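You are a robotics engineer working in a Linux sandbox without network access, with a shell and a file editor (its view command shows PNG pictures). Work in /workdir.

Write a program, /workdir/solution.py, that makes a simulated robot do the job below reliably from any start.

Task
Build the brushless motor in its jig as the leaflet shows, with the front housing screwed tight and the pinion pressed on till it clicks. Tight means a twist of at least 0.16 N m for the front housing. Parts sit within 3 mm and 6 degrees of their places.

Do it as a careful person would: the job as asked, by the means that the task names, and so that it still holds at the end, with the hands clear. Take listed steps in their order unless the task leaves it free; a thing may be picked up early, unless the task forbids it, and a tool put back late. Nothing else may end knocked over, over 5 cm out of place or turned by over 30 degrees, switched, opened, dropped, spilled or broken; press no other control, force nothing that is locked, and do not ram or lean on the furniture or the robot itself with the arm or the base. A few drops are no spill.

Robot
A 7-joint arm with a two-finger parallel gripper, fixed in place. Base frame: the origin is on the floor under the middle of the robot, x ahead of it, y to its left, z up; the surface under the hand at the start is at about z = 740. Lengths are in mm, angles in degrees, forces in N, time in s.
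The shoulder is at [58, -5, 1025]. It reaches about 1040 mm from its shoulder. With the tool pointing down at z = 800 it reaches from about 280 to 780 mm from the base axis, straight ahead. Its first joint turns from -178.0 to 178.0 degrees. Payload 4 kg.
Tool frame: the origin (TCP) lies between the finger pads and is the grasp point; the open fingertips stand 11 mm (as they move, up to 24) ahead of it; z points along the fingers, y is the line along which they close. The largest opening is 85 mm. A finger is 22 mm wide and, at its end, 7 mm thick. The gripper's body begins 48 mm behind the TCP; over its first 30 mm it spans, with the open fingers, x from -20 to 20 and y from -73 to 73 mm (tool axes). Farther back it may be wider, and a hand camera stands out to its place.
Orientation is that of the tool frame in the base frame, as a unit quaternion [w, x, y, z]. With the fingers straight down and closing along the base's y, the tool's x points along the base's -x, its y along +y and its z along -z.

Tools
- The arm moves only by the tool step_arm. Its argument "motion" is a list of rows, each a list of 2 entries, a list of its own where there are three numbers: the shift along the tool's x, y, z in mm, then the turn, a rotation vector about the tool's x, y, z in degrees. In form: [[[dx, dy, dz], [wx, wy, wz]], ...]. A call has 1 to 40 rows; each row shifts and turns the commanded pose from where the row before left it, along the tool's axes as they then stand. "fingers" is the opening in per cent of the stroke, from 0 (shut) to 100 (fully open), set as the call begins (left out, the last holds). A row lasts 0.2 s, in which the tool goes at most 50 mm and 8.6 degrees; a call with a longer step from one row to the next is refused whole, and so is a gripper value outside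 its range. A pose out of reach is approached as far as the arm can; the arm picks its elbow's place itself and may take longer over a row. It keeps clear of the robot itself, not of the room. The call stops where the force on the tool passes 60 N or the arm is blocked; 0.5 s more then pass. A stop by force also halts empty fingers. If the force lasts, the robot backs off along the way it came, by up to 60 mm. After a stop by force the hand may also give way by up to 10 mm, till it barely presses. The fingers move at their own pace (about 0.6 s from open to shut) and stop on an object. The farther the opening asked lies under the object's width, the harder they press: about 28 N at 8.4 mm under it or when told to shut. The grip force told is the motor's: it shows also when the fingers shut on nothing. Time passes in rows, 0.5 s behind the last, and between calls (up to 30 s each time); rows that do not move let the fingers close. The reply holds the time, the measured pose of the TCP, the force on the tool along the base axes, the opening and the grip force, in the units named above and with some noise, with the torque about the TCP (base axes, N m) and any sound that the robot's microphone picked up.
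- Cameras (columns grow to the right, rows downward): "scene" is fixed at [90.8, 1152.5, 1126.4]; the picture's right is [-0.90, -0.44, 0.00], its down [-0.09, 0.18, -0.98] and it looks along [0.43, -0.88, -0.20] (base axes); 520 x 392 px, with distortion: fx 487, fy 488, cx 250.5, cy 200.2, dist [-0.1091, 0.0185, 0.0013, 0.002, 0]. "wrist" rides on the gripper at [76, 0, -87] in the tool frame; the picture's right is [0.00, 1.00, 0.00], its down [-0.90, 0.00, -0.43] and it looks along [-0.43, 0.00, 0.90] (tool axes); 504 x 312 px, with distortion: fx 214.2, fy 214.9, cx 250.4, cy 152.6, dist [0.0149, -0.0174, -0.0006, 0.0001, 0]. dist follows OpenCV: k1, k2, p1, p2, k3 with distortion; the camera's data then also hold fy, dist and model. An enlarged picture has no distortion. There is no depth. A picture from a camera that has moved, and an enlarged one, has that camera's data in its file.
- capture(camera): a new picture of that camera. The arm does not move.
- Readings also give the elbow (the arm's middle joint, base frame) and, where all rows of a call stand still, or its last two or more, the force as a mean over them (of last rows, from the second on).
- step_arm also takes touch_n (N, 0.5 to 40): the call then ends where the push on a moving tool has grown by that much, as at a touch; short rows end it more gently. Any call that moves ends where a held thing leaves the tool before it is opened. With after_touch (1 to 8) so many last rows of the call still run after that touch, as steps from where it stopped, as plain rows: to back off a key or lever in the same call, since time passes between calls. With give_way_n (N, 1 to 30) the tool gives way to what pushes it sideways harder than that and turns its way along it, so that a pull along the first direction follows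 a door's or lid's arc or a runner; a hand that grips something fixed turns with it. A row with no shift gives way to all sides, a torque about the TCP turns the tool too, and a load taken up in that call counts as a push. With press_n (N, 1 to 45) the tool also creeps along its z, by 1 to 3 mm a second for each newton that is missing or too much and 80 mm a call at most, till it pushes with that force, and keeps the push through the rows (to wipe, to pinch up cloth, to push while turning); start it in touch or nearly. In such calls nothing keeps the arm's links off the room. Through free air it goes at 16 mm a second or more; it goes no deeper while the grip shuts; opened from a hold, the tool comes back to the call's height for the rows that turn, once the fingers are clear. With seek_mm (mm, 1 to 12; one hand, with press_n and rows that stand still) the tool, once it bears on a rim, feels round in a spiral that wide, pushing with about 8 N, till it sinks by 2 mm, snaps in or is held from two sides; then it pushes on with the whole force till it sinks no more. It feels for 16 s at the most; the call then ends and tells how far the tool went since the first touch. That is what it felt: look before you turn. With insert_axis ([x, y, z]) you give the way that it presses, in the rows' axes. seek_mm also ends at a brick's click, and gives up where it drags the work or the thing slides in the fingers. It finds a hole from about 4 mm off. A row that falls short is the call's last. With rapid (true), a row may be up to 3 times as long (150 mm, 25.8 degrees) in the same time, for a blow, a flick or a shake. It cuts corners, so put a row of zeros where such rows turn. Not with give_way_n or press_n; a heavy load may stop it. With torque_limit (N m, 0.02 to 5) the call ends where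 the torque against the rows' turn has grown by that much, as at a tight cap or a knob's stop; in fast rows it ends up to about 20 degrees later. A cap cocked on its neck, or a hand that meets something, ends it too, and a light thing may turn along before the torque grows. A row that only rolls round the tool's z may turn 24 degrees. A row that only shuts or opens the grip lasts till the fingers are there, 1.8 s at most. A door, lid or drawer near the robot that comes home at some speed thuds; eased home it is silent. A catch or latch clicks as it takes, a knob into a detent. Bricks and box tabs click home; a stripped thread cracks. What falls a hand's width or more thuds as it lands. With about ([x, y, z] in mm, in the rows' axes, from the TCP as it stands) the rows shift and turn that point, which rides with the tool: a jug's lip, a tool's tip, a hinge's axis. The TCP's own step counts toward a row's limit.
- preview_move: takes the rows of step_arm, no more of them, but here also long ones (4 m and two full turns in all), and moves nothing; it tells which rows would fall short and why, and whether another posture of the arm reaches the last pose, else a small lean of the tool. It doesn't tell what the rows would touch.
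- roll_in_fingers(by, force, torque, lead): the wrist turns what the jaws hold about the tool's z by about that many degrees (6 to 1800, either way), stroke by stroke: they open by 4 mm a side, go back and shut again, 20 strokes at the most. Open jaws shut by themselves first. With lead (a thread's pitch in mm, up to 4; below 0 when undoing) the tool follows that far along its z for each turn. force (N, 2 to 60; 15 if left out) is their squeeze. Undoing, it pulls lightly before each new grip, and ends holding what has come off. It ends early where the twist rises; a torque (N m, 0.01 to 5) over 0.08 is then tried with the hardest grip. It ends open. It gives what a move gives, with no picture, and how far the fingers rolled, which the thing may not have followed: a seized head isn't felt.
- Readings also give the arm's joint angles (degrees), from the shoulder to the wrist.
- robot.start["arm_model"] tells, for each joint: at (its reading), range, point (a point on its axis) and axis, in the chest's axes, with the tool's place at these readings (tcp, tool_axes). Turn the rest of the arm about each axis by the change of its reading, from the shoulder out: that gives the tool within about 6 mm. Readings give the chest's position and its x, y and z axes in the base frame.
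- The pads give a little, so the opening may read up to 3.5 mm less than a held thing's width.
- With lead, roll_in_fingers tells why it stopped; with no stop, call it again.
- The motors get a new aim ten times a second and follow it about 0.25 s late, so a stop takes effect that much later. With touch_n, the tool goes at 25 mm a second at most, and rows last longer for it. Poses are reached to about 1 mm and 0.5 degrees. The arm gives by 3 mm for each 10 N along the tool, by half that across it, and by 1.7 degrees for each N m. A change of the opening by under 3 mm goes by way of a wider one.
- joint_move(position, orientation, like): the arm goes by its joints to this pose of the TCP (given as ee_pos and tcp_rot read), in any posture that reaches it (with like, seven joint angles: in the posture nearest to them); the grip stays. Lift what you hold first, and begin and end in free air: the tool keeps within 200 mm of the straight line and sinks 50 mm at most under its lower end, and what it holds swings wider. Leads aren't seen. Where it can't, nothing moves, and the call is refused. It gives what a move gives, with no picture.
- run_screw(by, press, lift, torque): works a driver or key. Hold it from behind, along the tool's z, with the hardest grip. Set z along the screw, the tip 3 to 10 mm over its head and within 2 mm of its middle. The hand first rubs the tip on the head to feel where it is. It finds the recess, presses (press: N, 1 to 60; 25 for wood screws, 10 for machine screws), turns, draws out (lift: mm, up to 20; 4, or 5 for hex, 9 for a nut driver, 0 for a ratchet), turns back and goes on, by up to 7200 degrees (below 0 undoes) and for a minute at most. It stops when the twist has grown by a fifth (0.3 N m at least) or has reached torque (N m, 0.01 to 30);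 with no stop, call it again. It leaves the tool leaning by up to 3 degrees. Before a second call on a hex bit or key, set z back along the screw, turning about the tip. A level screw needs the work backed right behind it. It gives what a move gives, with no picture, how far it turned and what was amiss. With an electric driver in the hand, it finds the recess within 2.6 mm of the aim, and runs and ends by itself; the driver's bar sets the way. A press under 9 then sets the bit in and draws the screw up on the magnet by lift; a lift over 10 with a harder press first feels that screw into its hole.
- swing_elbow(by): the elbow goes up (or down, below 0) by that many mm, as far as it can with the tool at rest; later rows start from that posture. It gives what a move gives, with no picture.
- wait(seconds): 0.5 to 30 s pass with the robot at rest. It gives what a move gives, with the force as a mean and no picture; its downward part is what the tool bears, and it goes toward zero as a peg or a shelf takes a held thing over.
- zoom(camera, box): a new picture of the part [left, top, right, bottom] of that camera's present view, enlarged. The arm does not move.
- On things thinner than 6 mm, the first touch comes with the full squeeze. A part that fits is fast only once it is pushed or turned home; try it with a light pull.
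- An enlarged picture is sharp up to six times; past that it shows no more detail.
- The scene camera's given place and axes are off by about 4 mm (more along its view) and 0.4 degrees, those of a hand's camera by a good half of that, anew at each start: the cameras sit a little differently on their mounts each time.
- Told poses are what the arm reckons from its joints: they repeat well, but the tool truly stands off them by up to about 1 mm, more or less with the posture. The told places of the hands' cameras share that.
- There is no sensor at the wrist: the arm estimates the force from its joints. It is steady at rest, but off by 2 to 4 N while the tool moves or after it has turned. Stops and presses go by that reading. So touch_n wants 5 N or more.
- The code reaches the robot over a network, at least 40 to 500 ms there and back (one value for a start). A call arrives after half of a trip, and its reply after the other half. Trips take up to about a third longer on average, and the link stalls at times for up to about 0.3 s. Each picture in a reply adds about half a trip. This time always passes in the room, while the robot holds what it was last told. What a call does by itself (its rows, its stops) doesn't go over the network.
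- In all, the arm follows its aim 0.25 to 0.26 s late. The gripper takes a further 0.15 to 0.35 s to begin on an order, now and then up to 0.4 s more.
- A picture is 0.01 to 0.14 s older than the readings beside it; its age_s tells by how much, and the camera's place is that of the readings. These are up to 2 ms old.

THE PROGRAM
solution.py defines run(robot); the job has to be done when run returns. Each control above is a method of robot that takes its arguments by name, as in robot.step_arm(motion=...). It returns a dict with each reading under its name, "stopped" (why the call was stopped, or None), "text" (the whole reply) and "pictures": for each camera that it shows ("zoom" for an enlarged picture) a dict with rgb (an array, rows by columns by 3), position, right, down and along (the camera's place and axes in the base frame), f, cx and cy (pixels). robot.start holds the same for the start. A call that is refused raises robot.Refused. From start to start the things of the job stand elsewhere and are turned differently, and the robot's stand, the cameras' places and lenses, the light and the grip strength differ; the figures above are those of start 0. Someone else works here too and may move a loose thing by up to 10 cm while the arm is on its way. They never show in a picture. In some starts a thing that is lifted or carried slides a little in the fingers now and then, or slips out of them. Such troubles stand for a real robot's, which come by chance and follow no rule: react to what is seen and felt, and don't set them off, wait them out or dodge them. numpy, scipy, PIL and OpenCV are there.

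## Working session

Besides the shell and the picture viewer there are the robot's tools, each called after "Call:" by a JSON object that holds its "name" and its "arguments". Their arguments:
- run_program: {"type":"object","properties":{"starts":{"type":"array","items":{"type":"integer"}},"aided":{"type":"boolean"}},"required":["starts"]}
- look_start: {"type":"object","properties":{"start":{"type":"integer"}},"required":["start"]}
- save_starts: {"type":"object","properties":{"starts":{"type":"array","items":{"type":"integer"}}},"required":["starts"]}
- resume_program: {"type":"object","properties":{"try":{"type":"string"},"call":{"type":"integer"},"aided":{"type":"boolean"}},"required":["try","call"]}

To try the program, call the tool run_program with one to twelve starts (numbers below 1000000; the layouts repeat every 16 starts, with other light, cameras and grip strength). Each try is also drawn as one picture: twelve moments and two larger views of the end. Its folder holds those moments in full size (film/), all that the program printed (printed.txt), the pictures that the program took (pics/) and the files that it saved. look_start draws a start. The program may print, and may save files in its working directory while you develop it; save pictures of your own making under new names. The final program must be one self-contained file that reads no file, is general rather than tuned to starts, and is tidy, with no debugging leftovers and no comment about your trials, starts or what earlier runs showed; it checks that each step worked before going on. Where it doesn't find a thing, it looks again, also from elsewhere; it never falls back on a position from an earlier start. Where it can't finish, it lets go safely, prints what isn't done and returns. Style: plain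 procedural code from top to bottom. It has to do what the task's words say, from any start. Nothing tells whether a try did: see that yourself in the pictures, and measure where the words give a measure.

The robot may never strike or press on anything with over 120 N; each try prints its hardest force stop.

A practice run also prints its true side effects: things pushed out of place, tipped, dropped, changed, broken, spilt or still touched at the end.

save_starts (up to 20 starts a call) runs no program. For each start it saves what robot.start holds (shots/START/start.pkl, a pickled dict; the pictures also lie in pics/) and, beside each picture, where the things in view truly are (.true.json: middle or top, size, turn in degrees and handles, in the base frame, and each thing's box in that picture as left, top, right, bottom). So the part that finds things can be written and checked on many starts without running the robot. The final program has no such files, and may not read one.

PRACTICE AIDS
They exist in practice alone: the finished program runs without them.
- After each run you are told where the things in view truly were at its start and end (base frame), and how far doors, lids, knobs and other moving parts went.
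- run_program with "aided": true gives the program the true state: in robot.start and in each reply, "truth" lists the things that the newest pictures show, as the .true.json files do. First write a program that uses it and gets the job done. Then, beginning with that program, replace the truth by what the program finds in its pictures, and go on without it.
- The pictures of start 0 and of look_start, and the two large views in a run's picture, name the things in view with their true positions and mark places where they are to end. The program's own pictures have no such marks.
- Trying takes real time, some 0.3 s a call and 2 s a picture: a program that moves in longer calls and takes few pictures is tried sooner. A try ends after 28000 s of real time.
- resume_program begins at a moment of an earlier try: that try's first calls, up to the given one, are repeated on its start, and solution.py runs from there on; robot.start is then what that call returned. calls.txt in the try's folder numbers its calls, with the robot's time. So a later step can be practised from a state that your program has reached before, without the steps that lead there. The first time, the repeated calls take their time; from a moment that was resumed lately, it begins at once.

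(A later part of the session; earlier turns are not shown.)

```bash
cd /workdir && cat src/d_vision.py src/e_find.py
```

```text
# ---------------------------------------------------------------- pictures

def make_view(picture, tool_p, tool_R, width, scale=1.0):
    rgb = picture["rgb"].astype(np.float32)
    if scale < 1:
        rgb = cv2.resize(rgb, None, fx=scale, fy=scale, interpolation=cv2.INTER_AREA)
    smooth = cv2.GaussianBlur(rgb, (0, 0), 0.9)
    view = SimpleNamespace(
        picture=picture, rgb=rgb, size=np.array(rgb.shape[1::-1]), f=picture["f"] * scale,
        centre=(np.array([picture["cx"], picture["cy"]]) + 0.5) * scale - 0.5,
        told_eye=np.array(picture["position"], float),
        told_axes=Rotation.from_matrix(np.array([picture[k] for k in ("right", "down", "along")]).T).as_matrix(),
        tool_p=tool_p, tool_R=tool_R, width=width, layers=None,
        slope_u=cv2.Sobel(smooth, -1, 1, 0, scale=0.125), slope_v=cv2.Sobel(smooth, -1, 0, 1, scale=0.125))
    mount(view, S.mount)
    return view


def mount(view, correction):
    """Places the camera of a view with a correction (shift and turn in the tool frame) to its told mount."""
    view.eye = view.told_eye + view.tool_R @ correction[:3]
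    view.axes = Rotation.from_rotvec(view.tool_R @ correction[3:], degrees=True).as_matrix() @ view.told_axes


def project(view, points):
    q = (points - view.eye) @ view.axes
    return view.centre + view.f * q[..., :2] / np.maximum(q[..., 2:], 1.0)


def on_plane(view, pixels, z):
    rays = np.concatenate([(pixels - view.centre) / view.f, np.ones_like(pixels[..., :1])], -1) @ view.axes.T
    return view.eye + rays * (z - view.eye[2]) / np.minimum(rays[..., 2:], -0.05)


def pixel_size(view, point):
    return max((point - view.eye) @ view.axes[:, 2], 1.0) / view.f


def in_sight(view, points):
    pixels = project(view, points)
    return ((pixels > 2) & (pixels < view.size - 3)).all(1) & ~hidden_by_fingers(view, points)


def sample(image, pixels):
    return cv2.remap(image, pixels.astype(np.float32), None, cv2.INTER_LINEAR, borderMode=cv2.BORDER_REPLICATE)


def contour(part, view, others, fine):
    """The visible points on a part's rims and sides, their normals in the picture, and the share that is in sight."""
    shape = part.shape
    marks = shape.fine if fine else shape.rough
    points, tangents = [marks[:, 0]], [marks[:, 1]]
    eye = (view.eye - part.p) @ part.R
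    for _, r, bottom, top in shape.rings:
        if np.hypot(*eye[:2]) > r + 2 and top - bottom > 3:
            heights = np.linspace(bottom, top, int((top - bottom) / 2) + 2)[1:-1, None] * UP
            for side in (-1, 1):
                points.append(heights + r * heading(bearing(eye) + side * np.degrees(np.arccos(r / np.hypot(*eye[:2])))))
                tangents.append(np.tile(UP, (len(heights), 1)))
    points, tangents = np.concatenate(points) @ part.R.T + part.p, np.concatenate(tangents) @ part.R.T
    for thing in (part, *others):
        seen = ring_hits(thing, view.eye, points).min(0) > 0.996
        points, tangents = points[seen], tangents[seen]
    pixels = project(view, points)
    along = project(view, points + 0.1 * tangents) - pixels
    normals = along[:, ::-1] * [1, -1] / (np.linalg.norm(along, axis=1, keepdims=True) + 1e-9)
    distinct = np.unique(np.rint(pixels / 2.5) @ [8, 80000] + direction(normals), return_index=True)[1]
    seen = distinct[in_sight(view, points[distinct])]
    return points[seen], normals[seen], len(seen) / max(len(distinct), 1)


def direction(normals):
    return np.rint(np.arctan2(normals[:, 1], normals[:, 0]) * 8 / np.pi).astype(int) % 8


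def edge_strength(slope_u, slope_v, nu, nv):
    """From 0 to 1: how clearly the colour changes along the normal (nu, nv) rather than across it."""
    across, along = slope_u * nu + slope_v * nv, slope_u * nv - slope_v * nu
    return np.maximum(np.sqrt((across ** 2).sum(-1)) - np.sqrt((along ** 2).sum(-1)), 0)


def nearest_edges(view, points, normals, reach):
    """For each contour point, the edge within reach (pixels) along its normal: its pixel and how clear it is."""
    steps = np.arange(-int(reach) - 2, int(reach) + 3)
    start = project(view, points)
    pixels = start[:, None] + steps[:, None] * normals[:, None]
    g = edge_strength(sample(view.slope_u, pixels), sample(view.slope_v, pixels), *normals.T[:, :, None, None])
    before, here, after = g[:, :-2], g[:, 1:-1], g[:, 2:]
    offset = steps[1:-1] + np.clip(0.5 * (after - before) / np.maximum(2 * here - before - after, 1e-3), -0.5, 0.5)
    clear = (here >= before) * (here >= after) * here ** 2 / (here ** 2 + 16) * np.exp(-2 * (offset / reach) ** 2)
    best = np.arange(len(points)), clear.argmax(1)
    return start + offset[best][:, None] * normals, clear[best]


def match_edges(part, views, others, reach):
    """Pairs the contour of a part with edges in each view; reach is in mm."""
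    pairs = []
    for view in views:
        size = pixel_size(view, middle(part))
        points, normals, share = contour(part, view, others, size < 0.7)
        if len(points):
            pixels, clear = nearest_edges(view, points, normals, max(1.6, reach / size))
            pairs.append(SimpleNamespace(view=view, local=(points - part.p) @ part.R, normals=normals, pixels=pixels,
                                         clear=clear, share=share, spread=max(0.7, 0.25 * reach / size)))
    return pairs


def misfit(part, pairs):
    return np.concatenate([((project(pair.view, pair.local @ part.R.T + part.p) - pair.pixels) * pair.normals).sum(1)
                           / pair.spread for pair in pairs])


def agreement(part, views, others, reach=0.6):
    """From 0 to 1: how much of the contour lies on edges."""
    return sum(pair.clear.sum() / (len(pair.clear) + 8) * min(1, pair.share / 0.6)
               for pair in match_edges(part, views, others, reach)) / len(views)


def solve(errors, weights, prior, spread):
    """Robust least squares for a small step; prior is where the step would go without any edges."""
    base = errors(np.zeros(len(prior)))
    J = np.array([errors(0.01 * e) - base for e in np.eye(len(prior))]).T / 0.01
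    step = np.zeros(len(prior))
    for _ in range(5):
        w = 0.25 * weights / (1 + (base + J @ step) ** 2)
        step = np.linalg.solve(J.T @ (w[:, None] * J) + np.diag(spread ** -2.0), prior / spread ** 2 - J.T @ (w * base))
    return step


def best_spin(part, views, others):
    """Turns a part about its axis so that its teeth or holes match."""
    if not part.shape.period:
        return part
    spun = [moved(part, 0, turn(part.R[:, 2], a)) for a in np.arange(6) * part.shape.period / 6]
    return max(spun, key=lambda p: agreement(p, views[:1], others, 0.8))


def fit(part, views, others, spread, reaches=(2, 1.4, 1, 0.7, 0.7), axes=np.eye(3)):
    """Moves a part till its contour lies on the edges; spread says how far it may shift along the axes and tilt."""
    spread, gone = np.array([*spread, 20.0]), np.zeros(6)

    def stepped(step):
        tilt = Rotation.from_rotvec(part.R @ step[3:], degrees=True).as_matrix()
        return moved(part, axes @ step[:3], tilt)

    for k, reach in enumerate(reaches):
        if k < 3:
            part = best_spin(part, views, others)
        pairs = match_edges(part, views, others, reach)
        if not pairs:
            break
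        step = solve(lambda s: misfit(stepped(s), pairs), np.concatenate([pair.clear for pair in pairs]), -gone, spread)
        part, gone = stepped(step), gone + step
    part.score = agreement(part, views, others)
    return part


def calibrate(sights, views):
    """Fits the camera's mount together with the jig, from how each view alone places the jig."""
    rows = np.concatenate([np.hstack([np.eye(3)[:, :2], -view.tool_R]) for view in views])
    x = np.linalg.lstsq(rows, np.concatenate([sight.p - TABLE * UP for sight in sights]), rcond=None)[0]
    jig, spread = body("jig", at_height(x, TABLE)), np.array([8, 8, 0.5, 2.5, 2.5, 2.5, 0.1, 0.1, 0.1])
    S.mount = S.mount + [*x[2:], 0, 0, 0]

    def errors(step):
        for view in views:
            mount(view, S.mount + step[3:])
        return misfit(moved(jig, step[:3]), pairs)

    for reach in (1, 0.7, 0.7):
        for view in views:
            mount(view, S.mount)
        pairs = match_edges(jig, views, (), reach)
        step = solve(errors, np.concatenate([pair.clear for pair in pairs]),
                     np.array([0, 0, TABLE - jig.p[2], *-S.mount]), spread)
        jig, S.mount = moved(jig, step[:3]), S.mount + step[3:]
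    return jig


# ---------------------------------------------------------------- finding things in pictures

COLOURS = ["green", "red", "blue", "copper", "brass", "black", "white", "plate"]
KEY_COLOUR = {"jig": "blue", "sensor disc": "green", "stator": "copper", "rotor": "brass", "cooling fan": "white",
              "front housing": "blue", "heat sink": "red", "pinion": "brass"}
PLATE = np.array([50.0, 70.0, 19.0])
GOOD_FIT = 0.48


def ramp(x, low, high):
    return np.clip((x - low) / (high - low), 0, 1)


def layers(view):
    """Maps from 0 to 1: edges in eight directions, then each of the COLOURS."""
    if view.layers is None:
        maps = []
        for a in np.arange(8, dtype=np.float32) * np.float32(np.pi / 8):
            g = edge_strength(view.slope_u, view.slope_v, np.cos(a), np.sin(a))
            maps.append(cv2.GaussianBlur(g * g / (g * g + 49), (0, 0), 0.7))
        hue, sat, val = cv2.split(cv2.cvtColor(view.rgb / 255, cv2.COLOR_RGB2HSV))
        hue = (hue + 30) % 360 - 30
        warmth = hue + 24 * sat
        maps += [ramp(abs(hue - 135), 50, 30) * ramp(sat, 0.15, 0.35),
                 ramp(abs(hue), 16, 10) * ramp(sat, 0.3, 0.5),
                 ramp(abs(hue - 208), 30, 20) * ramp(sat, 0.45, 0.65) * ramp(val, 0.15, 0.3),
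                 ramp(warmth, 43, 39) * ramp(hue, 8, 14) * ramp(sat, 0.25, 0.45) * ramp(val, 0.15, 0.3),
                 ramp(warmth, 50, 56) * ramp(hue, 75, 62) * ramp(sat, 0.4, 0.55),
                 ramp(val, 0.6, 0.3),
                 ramp(sat, 0.3, 0.15) * ramp(val, 0.25, 0.45),
                 ramp(abs(hue - 205), 35, 25) * ramp(sat, 0.12, 0.22)]
        view.layers = np.pad(np.array(maps, np.float32), ((0, 0), (1, 1), (1, 1)))
    return view.layers


def look_up(view, layer, pixels):
    u, v = np.moveaxis(np.clip(np.rint(pixels).astype(np.int32) + 1, 0, view.size + 1), -1, 0)
    return layers(view)[layer, v, u]


def blurred(view, point):
    """The view at about a millimetre to the pixel."""
    scale = pixel_size(view, point) / 0.9
    return view if scale > 0.85 else make_view(view.picture, view.tool_p, view.tool_R, view.width, scale)


def colour_match(part, view, others, offsets):
    """From 0 to 1, for each offset in the picture: how well the colours inside the outline fit the part."""
    reach = np.hypot(part.shape.radius, part.shape.height / 2)
    grid = np.mgrid[-1:1:23j, -1:1:23j].reshape(2, -1).T * reach
    targets = middle(part) + grid @ view.axes[:, :2].T
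    hits = ring_hits(part, view.eye, targets)
    near = hits.min(0)
    seen = np.isfinite(near)
    for thing in others:
        seen &= ring_hits(thing, view.eye, targets).min(0) > near
    points = view.eye + (targets - view.eye)[seen] * near[seen, None]
    colours = np.array(part.shape.colours)[hits.argmin(0)[seen]]
    shown = ~hidden_by_fingers(view, points)
    total, weight = np.zeros(len(offsets)), 1e-6
    for colour in set(colours[shown]) & set(COLOURS):
        pixels = project(view, points[shown & (colours == colour)])
        share = np.sqrt(len(pixels))
        pixels = pixels[::len(pixels) // 40 + 1]
        total += share * look_up(view, 8 + COLOURS.index(colour), pixels + offsets[:, None]).mean(1)
        weight += share
    return total / weight


def search(part, views, others, shifts):
    """The part at that one of the shifts where edges and colours fit best."""
    total = np.zeros(len(shifts))
    for view in views:
        points, normals, share = contour(part, view, others, False)
        if len(points) > 8:
            every = len(points) // 120 + 1
            offsets = project(view, middle(part) + shifts) - project(view, middle(part))
            edges = look_up(view, direction(normals[::every]), project(view, points[::every]) + offsets[:, None]).mean(1)
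            total += min(1, share / 0.6) * edges * (0.25 + 0.75 * colour_match(part, view, others, offsets))
    best = moved(part, shifts[total.argmax()])
    best.score = total.max() / len(views)
    return best


def grid(*axes):
    """All combinations of steps along the given (direction, steps) pairs."""
    return np.array([sum(c) for c in itertools.product(*[[np.multiply(d, s) for s in steps] for d, steps in axes])])


def depth_below_middle(part):
    a = part.R[2, 2]
    return max(r * np.sqrt(max(0, 1 - a * a)) - a * (z - part.shape.height / 2)
               for _, r, bottom, top in part.shape.rings for z in (bottom, top))


def resting_poses(name, place, careful):
    """The ways in which a loose part may lie on a surface at a place."""
    tilts = [(0, 1)]
    if name != "jig":
        tilts += [(180, 1)] + [(17, 8)] * careful
        tilts += {"rotor": [(90, 36)], "sensor disc": [(128, 12)], "cooling fan": []}.get(name, [(90, 24 if careful else 12)])
    poses = []
    for tilt, count in tilts:
        for a in np.linspace(0, 360, count, endpoint=False):
            part = body(name, place, turn(heading(a), tilt))
            poses.append(moved(part, place + depth_below_middle(part) * UP - middle(part)))
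    return poses


def recognise(poses, views, others, shifts, spread=(6, 6, 6, 12, 12), tries=4):
    """The best fit to the views among the poses and shifts; its score says how good it is."""
    rough = [blurred(view, middle(poses[0])) for view in views]
    ranked = sorted((search(pose, rough, others, shifts) for pose in poses), key=lambda part: -part.score)
    fits = []
    for part in ranked[:tries]:
        if fits and part.score < 0.75 * ranked[0].score:
            break
        part = fit(part, rough, others, spread, (3.5, 2.5, 1.8))
        if rough[0] is not views[0]:
            part = fit(part, views, others, spread)
        colour = np.mean([colour_match(part, view, others, np.zeros((1, 2)))[0] for view in rough])
        part.score *= 0.4 + 0.6 * ramp(colour, 0.05, 0.5)
        fits.append(part)
    return max(fits, key=lambda part: part.score)


def colour_spots(name, view):
    """Places on the table where a view shows the telling colour of a part."""
    maps, sigma = layers(view), SHAPES[name].radius / 1.6 / pixel_size(view, at_height(view.tool_p, TABLE))
    cue = cv2.GaussianBlur(maps[8 + COLOURS.index(KEY_COLOUR[name])], (0, 0), sigma)
    if name == "cooling fan":
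        cue = 3 * cue * np.min([cv2.GaussianBlur(edges, (0, 0), sigma) for edges in maps[:8]], 0)
    peaks = np.argwhere((cue == cv2.dilate(cue, np.ones((25, 25)))) & (cue > 0.04))
    peaks = peaks[np.argsort(-cue[tuple(peaks.T)])]
    return on_plane(view, peaks[:, ::-1] - 1.0, TABLE + 0.7 * SHAPES[name].height)


def sightings(name, view, others, allowed):
    """What in a view from afar may be this part, with a score for each."""
    steps = np.arange(-26, 27, 2.0)
    shifts = grid(([1, 0, 0], steps), ([0, 1, 0], steps), (UP, [0 if name == "jig" else 6]))
    spots = [spot for spot in colour_spots(name, view) if allowed(view, spot)][:4]
    return [recognise(resting_poses(name, at_height(spot, TABLE), False), [view], others, shifts, (4, 4, 4, 8, 8), 2)
            for spot in spots]


def colour_at(views, colour, points):
    """How much of a colour the views show at each of the points; nan where none shows it."""
    total, count = np.zeros(len(points)), np.zeros(len(points))
    for view in views:
        seen = in_sight(view, points)
        total += seen * look_up(view, 8 + COLOURS.index(colour), project(view, points))
        count += seen
    return total / np.where(count, count, np.nan)


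def contrast(views, colour, inside, outside):
    return np.nansum(colour_at(views, colour, inside) - colour_at(views, colour, outside)) / len(inside)


def plate_axes(jig, views):
    """The axes of the jig's plate: x across it and away from the robot, y along it."""
    t = np.linspace(-1, 1, 21)
    border = np.concatenate([np.stack([*pair, 0 * t], 1) for s in (-1, 1) for pair in ((t, s + 0 * t), (s + 0 * t, t))])
    out = bearing(jig.p - S.shoulder)

    def fits(R):
        inside, outside = ((border * (PLATE + rim) + PLATE[2] * UP) @ R.T + jig.p for rim in (-3, 5))
        return contrast(views, "plate", inside, outside)

    return max((turn(UP, out + a) for a in np.arange(-90, 90, 1.5)), key=fits)


def leaflet_foot(jig, axes, views):
    """A point on the line where the leaflet meets the table behind the jig, and the leaflet's axes."""
    def fits(foot):
        line = foot[0] + np.linspace(-170, 170, 60)[:, None] * foot[1][:, 1]
        return contrast(views, "white", line + 4 * foot[1] @ [0.47, 0, 0.88], line - 4 * foot[1][:, 0])

    return max(((jig.p + d * axes[:, 0], turn(UP, a) @ axes) for d in np.arange(120, 230, 3.0)
                for a in np.arange(-10, 11, 2.0)), key=fits)
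```

```bash
cd /workdir && cat src/f_plan.py
```

```text
# ---------------------------------------------------------------- keeping clear

HAND_BOXES = np.array([[[-20, -50, -78], [20, 50, -48]], [[-38, -45, -160], [38, 45, -78]],
                       [[55, -18, -125], [100, 18, -78]], [[-62, -20, -125], [-30, 20, -75]],
                       [[30, -46, -180], [85, 46, -150]], [[-48, -48, -350], [48, 48, -150]]], float)
BOX_CORNERS = np.array(list(itertools.product((0, 1), repeat=3)))


def surface(part):
    """Points a few millimetres apart on the outside of a part."""
    points = []
    for inner, outer, bottom, top in part.shape.rings:
        a = np.linspace(0, 2 * np.pi, int(4 + 1.3 * outer), endpoint=False)
        circle = np.stack([np.cos(a), np.sin(a), 0 * a], 1)
        points += [outer * circle + z * UP for z in np.linspace(bottom, top, int((top - bottom) / 6) + 2)]
        points += [r * circle + z * UP for r in np.arange(inner, outer - 3, 7) for z in (bottom, top)]
    return np.concatenate(points) @ part.R.T + part.p


def obstacles(skip=None):
    """Points on all that stands on the table: the jig with its plate and knob, the parts, and what was bumped into."""
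    plate = grid(([1, 0, 0], np.linspace(-1, 1, 15) * PLATE[0]), ([0, 1, 0], np.linspace(-1, 1, 21) * PLATE[1]),
                 (UP, [PLATE[2]]))
    knob = grid(([1, 0, 0], [-8, 0, 8]), ([0, 1, 0], [-64, -56, -48, -40, 40, 48, 56, 64]), (UP, [38]))
    things = [surface(part) for name, part in S.things.items() if name != skip]
    return np.concatenate([np.concatenate([plate, knob]) @ S.jig_axes.T + S.things["jig"].p, *things, *S.bumps])


def leaflet_gap(points):
    foot, axes = S.leaflet
    x, y, z = ((points - foot) @ axes).T
    return np.maximum(0.47 * z - 0.88 * x, np.maximum(abs(y) - 240, z - 275))


def clearance(p, R, width, points, floor, held=None):
    """The least gap from the hand, and from a part held in it, to the points, the leaflet and the floor."""
    boxes = np.concatenate([finger_boxes(width), HAND_BOXES])
    corners = (boxes[:, :1] + BOX_CORNERS * (boxes[:, 1:] - boxes[:, :1])).reshape(-1, 3) @ R.T + p
    gap = min(leaflet_gap(corners).min(), corners[:, 2].min() - floor, corners[64:, 2].min() - TABLE - 9)
    local = (points[((points > corners.min(0) - 90) & (points < corners.max(0) + 90)).all(1)] - p) @ R
    near = local[(local[:, 2] < 45) & (abs(local[:, :2] - [20, 0]) < 100).all(1)]
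    if len(near):
        outside = np.maximum(boxes[:, :1] - near, near - boxes[:, 1:])
        gap = min(gap, (np.linalg.norm(np.maximum(outside, 0), axis=2) + np.minimum(outside.max(2), 0)).min())
    if held is not None:
        part = from_tool(held, p, R)
        gap = min(gap, middle(part)[2] - depth_below_middle(part) - floor,
                  leaflet_gap(middle(part)[None])[0] - np.hypot(part.shape.radius, part.shape.height / 2))
        if len(local):
            q = (local - middle(held)) @ held.R
            gap = min(gap, np.maximum(np.hypot(q[:, 0], q[:, 1]) - held.shape.radius,
                                      abs(q[:, 2]) - held.shape.height / 2).min())
    return gap


def to_tool(part, p, R):
    return body(part.name, (part.p - p) @ R, R.T @ part.R)


def from_tool(held, p, R):
    return body(held.name, p + R @ held.p, R @ held.R)


def strain(p, R):
    """A cost that grows as the arm nears its limits; infinite beyond them."""
    if not reachable(p, R):
        return np.inf
    q = posture(p, R)
    return sum(max(0, over) for over in ((abs(q[6]) - 135) / 4, (32 - q[3]) / 3, (q[5] - 100) / 2, (30 - q[5]) / 2,
                                         (abs(q[4]) - 60) / 5))


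def travel(p, R):
    """Takes the hand to a pose in free air, over whatever stands between."""
    points, start = obstacles(S.held and S.held.name), (S.aim_p, S.aim_R)

    def gap(pose):
        return clearance(*pose, S.width, points, TABLE + 12, S.held)

    wanted, routes = min(14, gap(start) - 1, gap((p, R)) - 1), []
    for height in [None, *np.arange(max(start[0][2], p[2]), TABLE + 330, 15)]:
        over = [] if height is None else [(within_reach(at_height(q, height), Q), Q) for q, Q in (start, (p, R))]
        corners = [start, *over, (p, R)]
        legs = [between(a, b, 15, 6, 12) for a, b in zip(corners, corners[1:])]
        crossing = min(gap(pose) for pose in legs[len(legs) // 2])
        margin = min([crossing - 14] + [gap(pose) - wanted for leg in legs[::2] for pose in leg[:-1]])
        routes.append((margin, corners))
        if margin >= 0:
            break
    corners = max(routes, key=lambda route: route[0])[1]
    for a, b in zip(corners, corners[1:]):
        if flat_distance(a[0], b[0]) < 25 and np.allclose(a[1], b[1], atol=0.05):
            arrived = np.linalg.norm(a[0] - b[0]) < 0.5 and b is not corners[-1] or move(*b)
        else:
            arrived = all(jump(within_reach(*pose), pose[1]) for pose in between(a, b, 140, 20, 360))
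        check_hold()
        if not arrived:
            raise Again("the hand was stopped on its way")


def check_hold():
    if S.held is not None and S.width < S.held_width - 3:
        part = from_tool(S.held, S.p, S.R)
        S.held = None
        S.things[part.name] = resting_poses(part.name, at_height(middle(part), TABLE), False)[0]
        raise Again(f"the {part.name} slipped out of the fingers")


# ---------------------------------------------------------------- planning a grasp

def step(width, low, catches, release, seat, landmark, lean=15):
    """How a part goes in. It is gripped over width, with the fingertips at the height low above its underside.

    The other heights are those of its underside above the foot of the jig: where it may catch on the way down,
    where it is let go and where it belongs. The landmark shows where to aim; the hand may lean by lean.
    """
    return SimpleNamespace(**locals())


STEPS = {
    "sensor disc": step(16, 9, [50], 42.5, 34, "jig"),
    "stator": step(35, 24, [50], 37, 38, "jig"),
    "rotor": step(5, 50, [76, 50], 43, 44, "stator", lean=62),
    "cooling fan": step(30, 0.5, [117.5], 84.5, 84, "stator"),
    "front housing": step(45, 32, [65, 50], 48, 44, "jig"),
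    "heat sink": step(58, 14, [100], 39.5, 37, "front housing"),
    "pinion": step(20, 6, [117.5], 103, 104, "front housing"),
}
REVERSIBLE = ("stator", "heat sink")
LEANS = [0] + [s * a for a in (5, 10, 15, 22, 30, 38, 46, 54, 62, 75, 90, 105, 118, 126, 134, 142, 150) for s in (1, -1)]


def grips(part):
    """All tool poses that close on the sides of a part; lean is the angle between the fingers and its axis."""
    axis, job = part.R[:, 2], STEPS[part.name]
    floor = middle(part)[2] - depth_below_middle(part)
    level = unit(np.cross(UP, axis if angle(axis, UP) % 177 > 3 else part.p - S.shoulder))
    level = unit(level - axis * (level @ axis))
    widest = part.shape.rings[part.shape.rings[:, 1] == part.shape.radius]
    for y in (turn(axis, yaw) @ level for yaw in range(0, 360, 15)):
        for lean in LEANS if abs(y[2]) < (0.4 if abs(axis[2]) > 0.7 else 0.05) else ():
            z = turn(y, lean) @ -axis
            if z[2] > -0.5:
                continue
            R, cos, sin = np.array([np.cross(y, z), y, z]).T, abs(z @ axis), abs(np.sin(np.radians(lean)))
            width, height = job.width, job.low + 9 * cos + 11 * sin
            if abs(lean) > 90:
                width, height = 2 * part.shape.radius, min(widest[:, 2:].mean(), 16)
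            pad = part.p + height * axis
            back = max(0, floor + 1.2 - (pad[2] + 9 * z[2] - 11 * abs(R[2, 0]) - (width / 2 + 7) * abs(y[2]))) / -z[2]
            if back < 6 + 18 * sin * cos:
                yield SimpleNamespace(p=pad + z * (9 - back - tip_reach(width)), R=R, lean=lean, width=width, floor=floor)


def placings(held, base, tilt=0):
    """Tool poses, one for each yaw, that bring the underside of a held part to base, with its axis up but for tilt."""
    axis = held.R[:, 2]
    R = turn_onto(DOWN @ axis, UP) @ DOWN
    if tilt:
        R = turn(np.cross(R[:, 2], -UP), tilt) @ R
    for yaw in range(0, 360, 15):
        Q = turn(UP, bearing(base - S.shoulder) + yaw) @ R
        yield base - Q @ held.p, Q


def best_placing(held, width, base, rise, points, floor, tilt=0):
    """The cheapest of the placings that can be reached from rise above, as (cost, p, R)."""
    options = [(np.inf, None, None)]
    for p, R in placings(held, base, tilt):
        cost = max(strain(p, R), strain(p + rise * UP, R))
        gap = clearance(p, R, min(85, width + 8), points, floor) if cost < np.inf else 0
        if gap > 0.3:
            roll = abs(posture(p, R)[6] - S.reply["joint angles"][6])
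            options.append((cost + max(0, 12 - gap) + roll / 60, p, R))
    return min(options, key=lambda option: option[0])


def built():
    return [S.things[name] for name in ["jig", *S.done]]


def top_of_build():
    return max(part.p[2] + part.shape.height for part in built())


def placing_in_jig(held, width):
    job, jig = STEPS[held.name], S.things["jig"]
    base = jig.p + max(job.release, job.seat) * UP
    return best_placing(held, width, base, top_of_build() + 14 - base[2], obstacles(held.name), TABLE)


def tilt_when_set_down(held, width):
    """How far from upright a held part must stay for the hand to keep off the table, and its underside's height."""
    for tilt in range(0, 100, 4):
        p, R = next(placings(held, np.zeros(3), tilt))
        part = from_tool(held, p, R)
        lift = depth_below_middle(part) - middle(part)[2]
        away = at_height(S.shoulder, TABLE + lift)
        if R[2, 2] < -0.5 and clearance(p + away, R, min(85, width + 8), np.zeros((0, 3)), TABLE - 2) > 2:
            return tilt, lift
    return np.inf, 0


def plan_grasp(part):
    """The best grip on a part; its "direct" says whether the part can go straight into the jig with it."""
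    job, others, own = STEPS[part.name], obstacles(part.name), surface(part)
    onward, best = {}, None
    for grip in grips(part):
        slant = angle(grip.R[:, 2], -UP)
        grip.cost = max(strain(grip.p, grip.R), strain(grip.p + 30 * UP, grip.R)) + slant / 6 + (slant / 15) ** 2
        if grip.cost == np.inf:
            continue
        if grip.lean not in onward:
            held = to_tool(part, grip.p, grip.R)
            cost = placing_in_jig(held, grip.width)[0] if abs(grip.lean) <= job.lean else np.inf
            onward[grip.lean] = True, min(cost, 60) / 3 + abs(grip.lean) / 2
            if cost == np.inf:
                tilt = tilt_when_set_down(held, grip.width)[0]
                useful = part.name != "rotor" and (tilt < 20 or tilt < angle(part.R[:, 2], UP) - 60)
                onward[grip.lean] = False, 40 + 2 * tilt + abs(grip.lean) / 6 if useful else np.inf
        grip.direct, cost = onward[grip.lean]
        grip.cost += cost + abs(posture(grip.p, grip.R)[6] - S.reply["joint angles"][6]) / 60
        if grip.cost >= (best.cost if best else np.inf):
            continue
        gaps = []
        for grip.opening in (min(85, grip.width + 16), grip.width + 8):
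            way = [grip.p - back * grip.R[:, 2] for back in (0, 20, 45)]
            fits = min(clearance(p, grip.R, grip.opening, own, -np.inf) for p in way) > 0.5
            gaps.append(min(clearance(p, grip.R, grip.opening, others, -np.inf) for p in way) if fits else -1)
            if gaps[-1] > 5:
                break
        grip.cost += 2 * max(0, 12 - gaps[-1]) + 8 * max(0, 4 - gaps[-1]) + 4 * (len(gaps) - 1)
        if gaps[-1] > 0.5 and grip.cost < (best.cost if best else np.inf):
            best = grip
    return best


def free_spots(name, near):
    """Bare places on the table in front of the jig where a part can be stood, the nearest first."""
    points, room = obstacles(name), SHAPES[name].radius + 22
    patch = grid(([1, 0, 0], np.arange(-room, room, 2)), ([0, 1, 0], np.arange(-room, room, 2)))
    spots = grid(([1, 0, 0], np.arange(-200, 41, 30)), ([0, 1, 0], np.arange(-330, 331, 30))) @ S.jig_axes.T
    for spot in sorted(spots + S.things["jig"].p, key=lambda spot: flat_distance(spot, near)):
        views = [view for view in S.survey if in_sight(view, spot + patch[::37]).all()]
        if views and 420 < flat_distance(spot, S.shoulder) < 640 and np.hypot(*(points - spot)[:, :2].T).min() > room + 15:
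            pixels = project(views[-1], spot + patch)
            if (look_up(views[-1], np.arange(8)[:, None], pixels).max(0) > 0.4).mean() < 0.004:
                yield spot
```

```bash
cd /workdir && cat src/g_job.py src/dev.py
```

```text
# ---------------------------------------------------------------- looking

def picture_of_box(box):
    reply = S.robot.zoom(camera="wrist", box=[int(round(edge)) for edge in box])
    return make_view(reply["pictures"]["zoom"], S.p, S.R, S.width)


def picture_of(points, margin):
    """An enlarged picture from the hand's camera that takes in the points with a margin (mm) round them."""
    lens = S.lens
    camera = SimpleNamespace(eye=S.p + S.R @ lens.eye, axes=S.R @ lens.axes, f=lens.f, centre=lens.centre)
    pixels, pad = project(camera, points), margin / pixel_size(camera, points.mean(0))
    low, high = pixels.min(0) - pad, pixels.max(0) + pad
    half = np.clip(((high - low) / lens.size).max(), 1 / 6, 1) * lens.size / 2
    centre = np.clip((low + high) / 2, half, lens.size - half)
    return picture_of_box([*(centre - half), *(centre + half)])


def look_down_on(point, height, inward=0, rolls=(-90, 90, -45, 45, 0)):
    """Holds the hand over a point, inward toward the robot, and at least height above it."""
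    points, now = obstacles(), S.reply["joint angles"][6]
    out = heading(bearing(point - S.shoulder))
    options = []
    for rise, roll in itertools.product((0, 25, 50, 80, 120), rolls):
        R = tool_pose(point, roll)
        p = within_reach(point + (height + rise) * UP - 10 * R[:, 0] + 15 * out, R) - (15 + inward) * out
        short = max(0, 16 - clearance(p, R, S.width, points, TABLE + 12, S.held))
        options.append((strain(p, R) + 5 * short + rise / 6 + abs(roll - now) / 45, p, R))
    travel(*min(options, key=lambda option: option[0])[1:])


def look_twice(points, margin):
    """Two pictures of the points from places a hand's width apart."""
    centre, top, views = points.mean(0), points[:, 2].max(), []
    for inward in (0, 85)[::1 if flat_distance(S.p, centre) < 40 else -1]:
        look_down_on(at_height(centre, top), max(60, TABLE + 130 - top), inward)
        views.append(picture_of(points, margin))
    return views


def survey_from(azimuth, radius=570):
    p = at_height(S.shoulder + radius * heading(azimuth), TABLE + 300)
    if "jig" in S.things:
        travel(p, tool_pose(p, -90))
    elif not jump(p, tool_pose(p, -90)):
        raise Stuck("the hand can't get over the table")
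    S.survey.append(picture_of_box(np.tile(S.lens.size, 2) * [1 / 6, 0, 5 / 6, 2 / 3]))
    return S.survey[-1]


def on_the_table(view, spot):
    ray = spot + np.linspace(0, 0.8, 30)[:, None] * (view.eye - spot)
    return (300 < flat_distance(spot, S.shoulder) < 920 and not hidden_by_fingers(view, spot[None])[0]
            and (S.leaflet is None or leaflet_gap(ray).min() > -4))


def candidates(name, views):
    """Where a loose part may be, the likeliest first."""
    seen = [part for view in views for part in sightings(name, view, (), on_the_table) if part.score > 0.3]
    taken, found = [middle(part) for other, part in S.things.items() if other != name], []
    for part in sorted(seen, key=lambda part: -part.score):
        if all(flat_distance(middle(part), place) > 16 for place in taken):
            taken.append(middle(part))
            found.append(part)
    return found


def find_jig():
    """Sweeps out from where the hand stands till the jig shows, then measures it and the camera's mount."""
    first = bearing(S.p - S.shoulder)
    for azimuth in sorted(first + np.arange(-200, 200, 18), key=lambda a: abs(a - first) + abs(a) / 3):
        if abs(azimuth) > 105:
            continue
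        view = survey_from(azimuth)
        for jig in sorted(sightings("jig", view, (), on_the_table), key=lambda jig: -jig.score):
            jig = body("jig", at_height(jig.p, TABLE)) if jig.score > 0.33 else None
            ring = jig and jig.p + grid(([1, 0, 0], [-32, 32]), ([0, 1, 0], [-32, 32]), (UP, [PLATE[2]]))
            if jig and np.nansum(colour_at([view], "plate", ring)) > 1.5:
                return jig
    raise Stuck("the jig is nowhere to be seen")


def survey():
    """Finds the jig, the leaflet behind it and the parts round it."""
    jig = find_jig()
    out = bearing(jig.p - S.shoulder)
    for offset in np.arange(-48, 49, 16) * (1 if bearing(S.p - S.shoulder) < out else -1):
        survey_from(out + offset + 4)
    S.jig_axes = plate_axes(jig, S.survey)
    S.leaflet = leaflet_foot(jig, S.jig_axes, S.survey)
    S.things["jig"] = jig
    found = [part for name in STEPS for part in candidates(name, S.survey)[:3]]
    for part in sorted(found, key=lambda part: -part.score):
        if part.name not in S.things and all(flat_distance(middle(part), middle(p)) > 16 for p in S.things.values()):
            S.things[part.name] = part


def measure_jig():
    """Looks at the empty jig from three sides, which also tells how the camera truly sits on the hand."""
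    jig, views, sights = S.things["jig"], [], []
    steps = np.arange(-14, 15.0)
    for roll in (-120, 0, 120):
        look_down_on(jig.p, 135, rolls=[roll])
        views.append(picture_of(surface(jig), 14))
        poses = [moved(jig, dz * UP) for dz in (-6, -3, 0, 3, 6)]
        sights.append(recognise(poses, views[-1:], (), grid(([1, 0, 0], steps), ([0, 1, 0], steps)), (3, 3, 3, 0.01, 0.01)))
    if min(sight.score for sight in sights) < 0.45:
        raise Again("the jig isn't where it was seen")
    S.things["jig"] = calibrate(sights, views)
    for view in S.survey:
        mount(view, S.mount)


def inspect(name, place, levels=(0,)):
    """Looks closely for a part near a place, resting at one of the levels above the table; None if it isn't there."""
    shape, foot = SHAPES[name], at_height(place, TABLE)
    reach = max(shape.radius, shape.height / 2)
    frame = foot + grid(([1, 0, 0], [-reach, reach]), ([0, 1, 0], [-reach, reach]),
                        (UP, [levels[0], levels[-1] + shape.height]))
    views = look_twice(frame, 12)
    steps = np.arange(-15, 16, 1.5)
    shifts = grid(([1, 0, 0], steps), ([0, 1, 0], steps), (UP, [-8, -4, 0, 4, 9]))
    poses = [pose for level in levels for pose in resting_poses(name, foot + (level + 8) * UP, True)]
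    part = recognise(poses, views, built(), shifts, tries=6)
    if part.score < GOOD_FIT:
        return None
    if name in REVERSIBLE and part.R[2, 2] < 0:
        part = moved(part, 0, turn(part.R[:, 0], 180))
    if angle(part.R[:, 2], UP) < 2.5:
        part = fit(moved(part, 0, turn_onto(part.R[:, 2], UP)), views, built(), (2, 2, 2, 0.01, 0.01), (1, 0.7))
    S.things[name] = part
    return part


def locate(name):
    """Finds a part: where it was last, then round there, on the jig, and at last all over the table."""
    jig, last = S.things["jig"], S.things.get(name)
    on_jig = np.arange(15, top_of_build() - TABLE + 10, 18)
    last = last and middle(last)
    if last is not None:
        near_jig = flat_distance(last, jig.p) < 45
        part = inspect(name, last, on_jig if near_jig else (0,))
        if part:
            return part
        del S.things[name]
    centre = jig.p if last is None else last
    out, home = bearing(centre - S.shoulder), bearing(jig.p - S.shoulder)
    rounds = [[(out + 4, 570)], [(out - 10, 570), (out + 18, 570)],
              [(home + a, 600) for a in range(-56, 65, 15)], [(home + a, 400) for a in range(66, -67, -22)]]
    for stations in rounds:
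        views = [survey_from(np.clip(azimuth, -110, 110), radius) for azimuth, radius in stations]
        for guess in [part for part in candidates(name, views)[:3] if part.score > 0.38 or len(stations) > 2]:
            close = flat_distance(middle(guess), jig.p) < 90
            part = inspect(name, middle(guess), (0, 18) if close else (0,))
            if part:
                return part
    part = inspect(name, jig.p, on_jig)
    if part:
        return part
    raise Stuck(f"the {name} is nowhere to be seen")


def find_again(part, view, others, spread):
    """Fits a part that should be about where it is expected; searches a little if it isn't."""
    seen = fit(part, [view], others, spread)
    if seen.score < GOOD_FIT + 0.1:
        steps = np.arange(-7, 8.0)
        shifts = grid(([1, 0, 0], steps), ([0, 1, 0], steps))
        seen = max(seen, recognise([part], [view], others, shifts, spread), key=lambda p: p.score)
    return seen


# ---------------------------------------------------------------- handling

def open_and_leave(opening):
    """Lets go and draws the fingers back till they are clear of what they held."""
    part = from_tool(S.held, S.p, S.R)
    S.things[part.name], S.held = part, None
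    set_fingers(opening)
    back = max(0, tip_reach(S.width) - ((surface(part) - S.p) @ S.R[:, 2]).min())
    move(S.aim_p - min(back + 12, 60) * S.aim_R[:, 2], step=8)


def pick(part, grip):
    """Grips a part and lifts it clear."""
    name, along = part.name, grip.R[:, 2]
    offset = grip.p - middle(part)
    back = np.clip(tip_reach(grip.width) - ((surface(part) - grip.p) @ along).min() + 14, 25, 60)
    if abs(S.width - grip.opening) > 2:
        set_fingers(grip.opening)
    travel(grip.p - back * along, grip.R)
    for stage in ("above", "around"):
        part = find_again(part, picture_of(surface(part), 8), built(), (3, 3, 0.1, 0.1, 0.1))
        if part.score < GOOD_FIT - 0.08:
            move(grip.p - back * along, step=8)
            raise Again(f"the {name} is no longer where it was")
        S.things[name], goal = part, middle(part) + offset
        if stage == "around":
            settle(at_height(goal, max(goal[2], S.p[2])))
            break
        settle(goal - back * along)
        if not move(goal, step=3, touch_n=7):
            short = (goal - S.p) @ along
            move(S.p - (1.2 if short < 2 else back) * along, step=4)
            if short >= 2:
                tips = [[0, side * (grip.opening / 2 + 4), tip_reach(grip.opening) - short] for side in (-1, 1)]
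                S.bumps.append(goal + np.array(tips) @ grip.R.T)
                raise Again(f"the fingers met something beside the {name}")
    set_fingers(0)
    if not -4 < S.width - grip.width < 2:
        set_fingers(grip.opening)
        move(S.aim_p - back * along, step=8)
        raise Again(f"the fingers didn't close on the {name}")
    held = to_tool(part, S.p, S.R)
    S.held = moved(held, middle(held) * [0, -1, 0], turn_onto(held.R[:, 2], held.R[:, 2] * [1, 0, 1]))
    S.held_width = S.width
    threaded = flat_distance(part.p, S.things["jig"].p) < 12
    move(S.aim_p + max(22, threaded * (top_of_build() + 8 - part.p[2])) * UP, step=6)
    check_hold()


def see_hold(view):
    """Checks how the part lies in the fingers, and follows it if it has slid."""
    part = from_tool(S.held, S.p, S.R)
    ray, side = unit(middle(part) - view.eye), S.R[:, 1]
    axes = np.array([np.cross(side, ray), side, ray]).T
    seen = fit(part, [view], (), (2, 1, 0.05, 0.4, 0.4), axes=axes)
    if seen.score < GOOD_FIT + 0.1 or np.linalg.norm(middle(seen) - middle(part)) > 1.3:
        poses = [moved(part, -drop * UP, turn(side, a)) for drop in (0, 3, 6, 10) for a in (0, -5, 5, -11, 11, -20, 20)]
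        shifts = grid((axes[:, 0], np.arange(-6, 6.1, 0.6)), (side, [-0.6, 0, 0.6]))
        slid = recognise(poses, [view], (), shifts, (2, 2, 2, 4, 4), 6)
        if slid.score > seen.score + 0.03:
            seen = slid
    if seen.score < GOOD_FIT - 0.1:
        return False
    S.held = to_tool(seen, S.p, S.R)
    return True


def set_down():
    """Stands the held part on a bare place on the table, as upright as the hand allows."""
    name = S.held.name
    tilt, lift = tilt_when_set_down(S.held, S.width)
    points = obstacles(name)
    for spot in free_spots(name, S.p):
        cost, p, R = best_placing(S.held, S.width, spot + lift * UP, 50, points, TABLE - 2, min(tilt, 96))
        if cost < 25:
            break
    else:
        raise Stuck(f"there is no room to put the {name} down")
    travel(p + 45 * UP, R)
    move(p + 20 * UP, step=8, touch_n=8)
    move(p - 4 * UP, step=1.5, touch_n=6)
    check_hold()
    move(S.p + 0.8 * UP)
    open_and_leave(min(85, S.width + 12))


def over_target(target, level):
    """The tool pose that holds the part upright with its underside at a level over the target."""
    R = turn_onto(S.aim_R @ S.held.R[:, 2], UP) @ S.aim_R
    return at_height(target, S.things["jig"].p[2] + level) - R @ S.held.p, R


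def held_level():
    return (S.p + S.R @ S.held.p)[2] - S.things["jig"].p[2]


def lower_to(level):
    """Lowers the held part till it is at a level or bears on something."""
    move(S.aim_p + (level - held_level()) * UP, step=2, touch_n=7)
    check_hold()
    return held_level() < level + 3


def feel_for_hole():
    down = S.R.T @ -UP
    note(S.robot.step_arm(motion=[STILL] * 2, press_n=9, seek_mm=4, insert_axis=down.tolist()))
    check_hold()


def insert():
    """Puts the held part in its place in the jig and lets go."""
    name = S.held.name
    job, jig = STEPS[name], S.things["jig"]
    cost, p, R = placing_in_jig(S.held, S.width)
    if cost == np.inf:
        return set_down()
    above = top_of_build() + 14
    travel(p + (above - (p + R @ S.held.p)[2]) * UP, R)
    landmark = S.things[job.landmark]
    view = picture_of(np.concatenate([surface(from_tool(S.held, S.p, S.R)), surface(landmark)]), 5)
    if not see_hold(view):
        return set_down()
    others = [part for part in built() if part is not landmark] + [from_tool(S.held, S.p, S.R)]
    seen = find_again(landmark, view, others, (2, 2, 0.05, 0.01, 0.01))
    target = (seen.p - landmark.p) * (seen.score > 0.4) + jig.p
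    if name == "cooling fan":
        target += S.things["rotor"].p + S.things["rotor"].R[:, 2] * SHAPES["rotor"].height - jig.p
    settle(*over_target(target, above - jig.p[2] - 8))
    for catch in job.catches:
        if held_level() > catch + 8 and lower_to(catch + 3) and catch == job.catches[0]:
            settle(*over_target(target, catch + 3))
        goal = max(job.release, catch - 7)
        if not lower_to(goal):
            feel_for_hole()
    if not lower_to(job.release) and name != "pinion":
        move(S.p + (above - jig.p[2] - held_level()) * UP, step=5)
        check_hold()
        return set_down()
    if S.reply["stopped"]:
        move(S.p + 0.8 * UP)
    open_and_leave(min(85, S.width + 12))


# ---------------------------------------------------------------- the steps in the jig

def look_at_build(name, level):
    """Measures the build anew, and the part that should be at a level in it; None if that isn't there."""
    part = body(name, S.things["jig"].p + level * UP)
    landmark = S.things["front housing" if "front housing" in S.done else "jig"]
    views = look_twice(np.concatenate([surface(part), surface(landmark)]), 6)
    others = [thing for thing in built() if thing is not landmark]
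    seen = fit(landmark, views, others + [part], (2, 2, 0.05, 0.01, 0.01))
    if seen.score > GOOD_FIT:
        for thing in built() + [part]:
            thing.p = thing.p + (seen.p - landmark.p) * [1, 1, 0] * (thing is not landmark)
        landmark.p = at_height(seen.p, landmark.p[2])
    steps = np.arange(-2, 2.1, 1.0)
    shifts = grid(([1, 0, 0], steps), ([0, 1, 0], steps), (UP, np.arange(-2, 14.0)))
    part = max(fit(part, views, built(), (1, 1, 2, 2, 2)), recognise([part], views, built(), shifts, (1, 1, 2, 2, 2)),
               key=lambda part: part.score)
    if part.score < GOOD_FIT:
        return None
    S.things[name] = part
    return part


def height_over_seat(part):
    """How far a part stands above its seat; infinite if it is askew or beside it."""
    jig = S.things["jig"]
    if part is None or flat_distance(middle(part), jig.p) > 2.5 or angle(part.R[:, 2], UP) > 5:
        return np.inf
    return part.p[2] - jig.p[2] - STEPS[part.name].seat


def upright_pose(p, width, name):
    """Fingers straight down at p, rolled so that the hand is clear and the wrist has room."""
    points, now = obstacles(name), S.reply["joint angles"][6]
    return max((tool_pose(p, roll) for roll in sorted(range(-120, 121, 30), key=lambda roll: abs(roll - now))),
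               key=lambda R: min(10, round(clearance(p, R, width, points, TABLE))))


def push_home(part, force):
    """Presses on top of a part with the shut fingers."""
    p = part.p + part.R[:, 2] * part.shape.height + tip_reach(0) * UP
    set_fingers(0)
    travel(p + 16 * UP, upright_pose(p, 0, part.name))
    settle(p + 3 * UP)
    note(S.robot.step_arm(motion=[STILL] * 12, press_n=force))
    move(at_height(S.p, p[2] + 20), step=6)


def screw_tight(housing):
    """Screws the housing down, then twists with the hardest grip till the fingers slide on it."""
    job = STEPS[housing.name]
    p = (housing.p + S.things["jig"].p) / 2
    p[2] = housing.p[2] + job.low + tip_reach(job.width)
    set_fingers(job.width + 16)
    travel(p + 45 * UP, upright_pose(p, job.width + 16, housing.name))
    if not move(p + 5 * UP, step=4, touch_n=7):
        raise Again("the fingers met something beside the front housing")
    settle(p)
    for _ in range(5):
        if note(S.robot.roll_in_fingers(by=1200, lead=1.5, torque=0.22, force=20))["stopped"]:
            break
    move(S.p + 45 * UP, step=8)


def twist_check(housing):
    """Twists the housing on with the hardest grip; True once it stands still while the fingers slide round it."""
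    job = STEPS[housing.name]
    p = at_height(housing.p, housing.p[2] + job.low + tip_reach(job.width))
    set_fingers(job.width + 12)
    travel(p + 45 * UP, tool_pose(p, 0))
    move(p + 5 * UP, step=5, touch_n=7)
    settle(p)
    for _ in range(4):
        before = fit(housing, [picture_of(surface(housing), 5)], built(), (1, 1, 0.5, 0.1, 0.1))
        set_fingers(0)
        note(S.robot.step_arm(motion=[[[0, 0, 0], [0, 0, 2]]] * 12, torque_limit=0.6))
        set_fingers(job.width + 12)
        after = fit(housing, [picture_of(surface(housing), 5)], built(), (1, 1, 0.5, 0.1, 0.1))
        turned = (bearing(before.R[:, 0]) - bearing(after.R[:, 0]) + 20) % 60 - 20
        if turned < 8 and min(before.score, after.score) > GOOD_FIT:
            break
    move(S.p + 45 * UP, step=8)
    return turned < 8


def finish(part):
    """Does what a part needs once it is on its way into the jig; True when it is home."""
    name, job = part.name, STEPS[part.name]
    if name == "front housing":
        if height_over_seat(part) > 7.5:
            return False
        screw_tight(part)
        part = look_at_build(name, job.seat)
        return height_over_seat(part) < 1.2 and twist_check(part)
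    if name == "pinion" and "snap" not in S.sounds and height_over_seat(part) < 12:
        for force in (15, 25, 40):
            push_home(part, force)
            if "snap" in S.sounds:
                break
        part = look_at_build(name, job.seat)
    return abs(height_over_seat(part)) < 1.8


def install(name):
    """Works on one part till it is seen to be home, from wherever it is found."""
    job = STEPS[name]
    S.sounds, S.bumps, part = "", [], None
    for _ in range(12):
        try:
            if S.held is not None:
                set_down()
            part = part or locate(name)
            if height_over_seat(part) < 12 and finish(part):
                return
            part = S.things[name]
            grip = plan_grasp(part)
            if grip is None:
                if flat_distance(middle(part), S.things["jig"].p) > 8:
                    raise Stuck(f"there is no way to grip the {name}")
                push_home(part, 8)
            else:
                pick(part, grip)
                insert() if grip.direct else set_down()
            in_jig = flat_distance(middle(S.things[name]), S.things["jig"].p) < 8
            part = look_at_build(name, max(job.seat, job.release + 1) if name == "front housing" else job.seat) if in_jig else None
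        except Again as trouble:
            print(f"{trouble}; looking again")
            part = None
    raise Stuck(f"the {name} doesn't go into its place")


def clear_hand():
    """Puts down whatever is still held and takes the hand up and away."""
    try:
        if S.held is not None:
            set_down()
        if "jig" in S.things:
            p = at_height(S.shoulder + 480 * heading(bearing(S.p - S.shoulder)), TABLE + 260)
            travel(p, tool_pose(p, np.clip(S.reply["joint angles"][6], -150, 150)))
    except (Again, Stuck, S.robot.Refused) as trouble:
        print(trouble)


def run(robot):
    start = robot.start
    S.robot, S.sounds, S.held, S.leaflet, S.mount = robot, "", None, None, np.zeros(6)
    S.things, S.done, S.survey, S.bumps = {}, [], [], []
    S.shoulder = np.array(start["chest position"], float) + [60, 0, 0]
    note(start)
    first = make_view(start["pictures"]["wrist"], S.p, S.R, S.width)
    S.lens = SimpleNamespace(eye=(first.eye - S.p) @ S.R, axes=S.R.T @ first.axes, f=first.f, centre=first.centre,
                             size=first.size)
    try:
        survey()
        measure_jig()
        for name in STEPS:
            install(name)
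            S.done.append(name)
            print(f"the {name} is in place")
    except (Again, Stuck, robot.Refused) as trouble:
        print(f"{trouble}. Not done: {', '.join(name for name in STEPS if name not in S.done)}")
    clear_hand()


# ======== development only
import pickle, time, traceback, functools
_L = open('dev.txt', 'w')
_V = []
_T = {}
def dl(*a):
    print('%6.1f' % S.reply['time_s'], *a, file=_L, flush=True)
def _fmt(x):
    if isinstance(x, SimpleNamespace) and hasattr(x, 'shape'):
        t = _T.get(x.name)
        e = '' if t is None or not hasattr(x, 'score') or abs(x.p[2]) < 300 else ' err%s t%d' % ((middle(x) - t['centre'] - (x.name == 'jig') * 0).round(1).tolist(), t.get('tilt', 0))
        return '<%s %s tilt %.1f s %.2f%s>' % (x.name, middle(x).round(1).tolist(), angle(x.R[:, 2], UP), x.score, e)
    if isinstance(x, SimpleNamespace) and hasattr(x, 'opening'):
        return '<grip lean %d slant %.0f roll %.0f open %d cost %.0f direct %s>' % (x.lean, angle(x.R[:, 2], -UP), posture(x.p, x.R)[6], x.opening, x.cost, x.direct)
    if isinstance(x, SimpleNamespace): return '<>'
    if isinstance(x, np.ndarray): return str(x.round(1).tolist()) if x.size <= 6 else '[..]'
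    if isinstance(x, (list, tuple)): return '[' + ','.join(_fmt(y) for y in x[:3]) + ']'
    if isinstance(x, (float, np.floating)): return '%.2f' % x
    return str(x)
def _wrap(name, args=True):
    f = globals()[name]
    @functools.wraps(f)
    def g(*a, **k):
        t = time.process_time()
        try:
            r = f(*a, **k)
        except Exception as e:
            dl(name, 'RAISED', repr(e)); raise
        dl(name, _fmt(a[0]) if args and a else '', '->', _fmt(r), '(%.1fs)' % (time.process_time() - t) if time.process_time() - t > 1.5 else '', ('held ' + _fmt(S.held) + ' world ' + _fmt(from_tool(S.held, S.p, S.R))) if S.held is not None and name in ('see_hold', 'pick') else '')
        return r
    globals()[name] = g
for _n in ['inspect', 'plan_grasp', 'find_again', 'see_hold', 'look_at_build', 'lower_to', 'feel_for_hole', 'set_down', 'twist_check', 'push_home', 'screw_tight', 'candidates', 'find_jig']:
    _wrap(_n)
for _n in ['pick', 'insert', 'calibrate', 'leaflet_foot']:
    _wrap(_n, False)
class _Robot:
    def __init__(s, r): s.r = r; s.start = r.start; s.Refused = r.Refused; s.n = 0
    def __getattr__(s, name):
        def call(**k):
            s.n += 1
            r = getattr(s.r, name)(**k)
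            for t in r.get('truth') or []: _T[{'motor jig': 'jig', 'brass pinion': 'pinion'}.get(t['name'], t['name'])] = t
            extra = [l for l in r['text'].split('\n') if l.split(':')[0] not in ('time_s', 'ee_pos', 'tcp_rot', 'contact_force', 'moment', 'grip_width', 'finger_force', 'joint angles', 'elbow', "joints allow a turn about the tool's z of", 'chest position', 'chest axes', 'mean force')]
            if name == 'zoom':
                _V.append(dict(n=s.n, pic=r['pictures']['zoom'], p=S.p, R=S.R, width=S.width, truth=r.get('truth'), mount=S.mount.copy(), held=S.held and (S.held.name, S.held.p, S.held.R), things={k: (v.p.copy(), v.R.copy()) for k, v in S.things.items()}, done=list(S.done)))
                dl('   #%d zoom %d' % (s.n, len(_V) - 1))
            elif extra or 'touch_n' in k or 'press_n' in k or 'fingers' in k or 'torque_limit' in k:
                dl('   #%d' % s.n, name, {a: b for a, b in k.items() if a not in ('motion', 'like', 'orientation')}, r['ee_pos'], 'F', r['contact_force'], 'Mz', r['moment'][2], 'w', r['grip_width'], r['finger_force'], 'q', np.round(r['joint angles']).astype(int).tolist(), *extra)
            return r
        return call
_run = run
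def run(robot):
    try:
        _run(_Robot(robot))
    except Exception:
        print(traceback.format_exc()[-900:])
    finally:
        dl('mount', S.mount.round(2))
        pickle.dump(_V, open('log.pkl', 'wb'))
```

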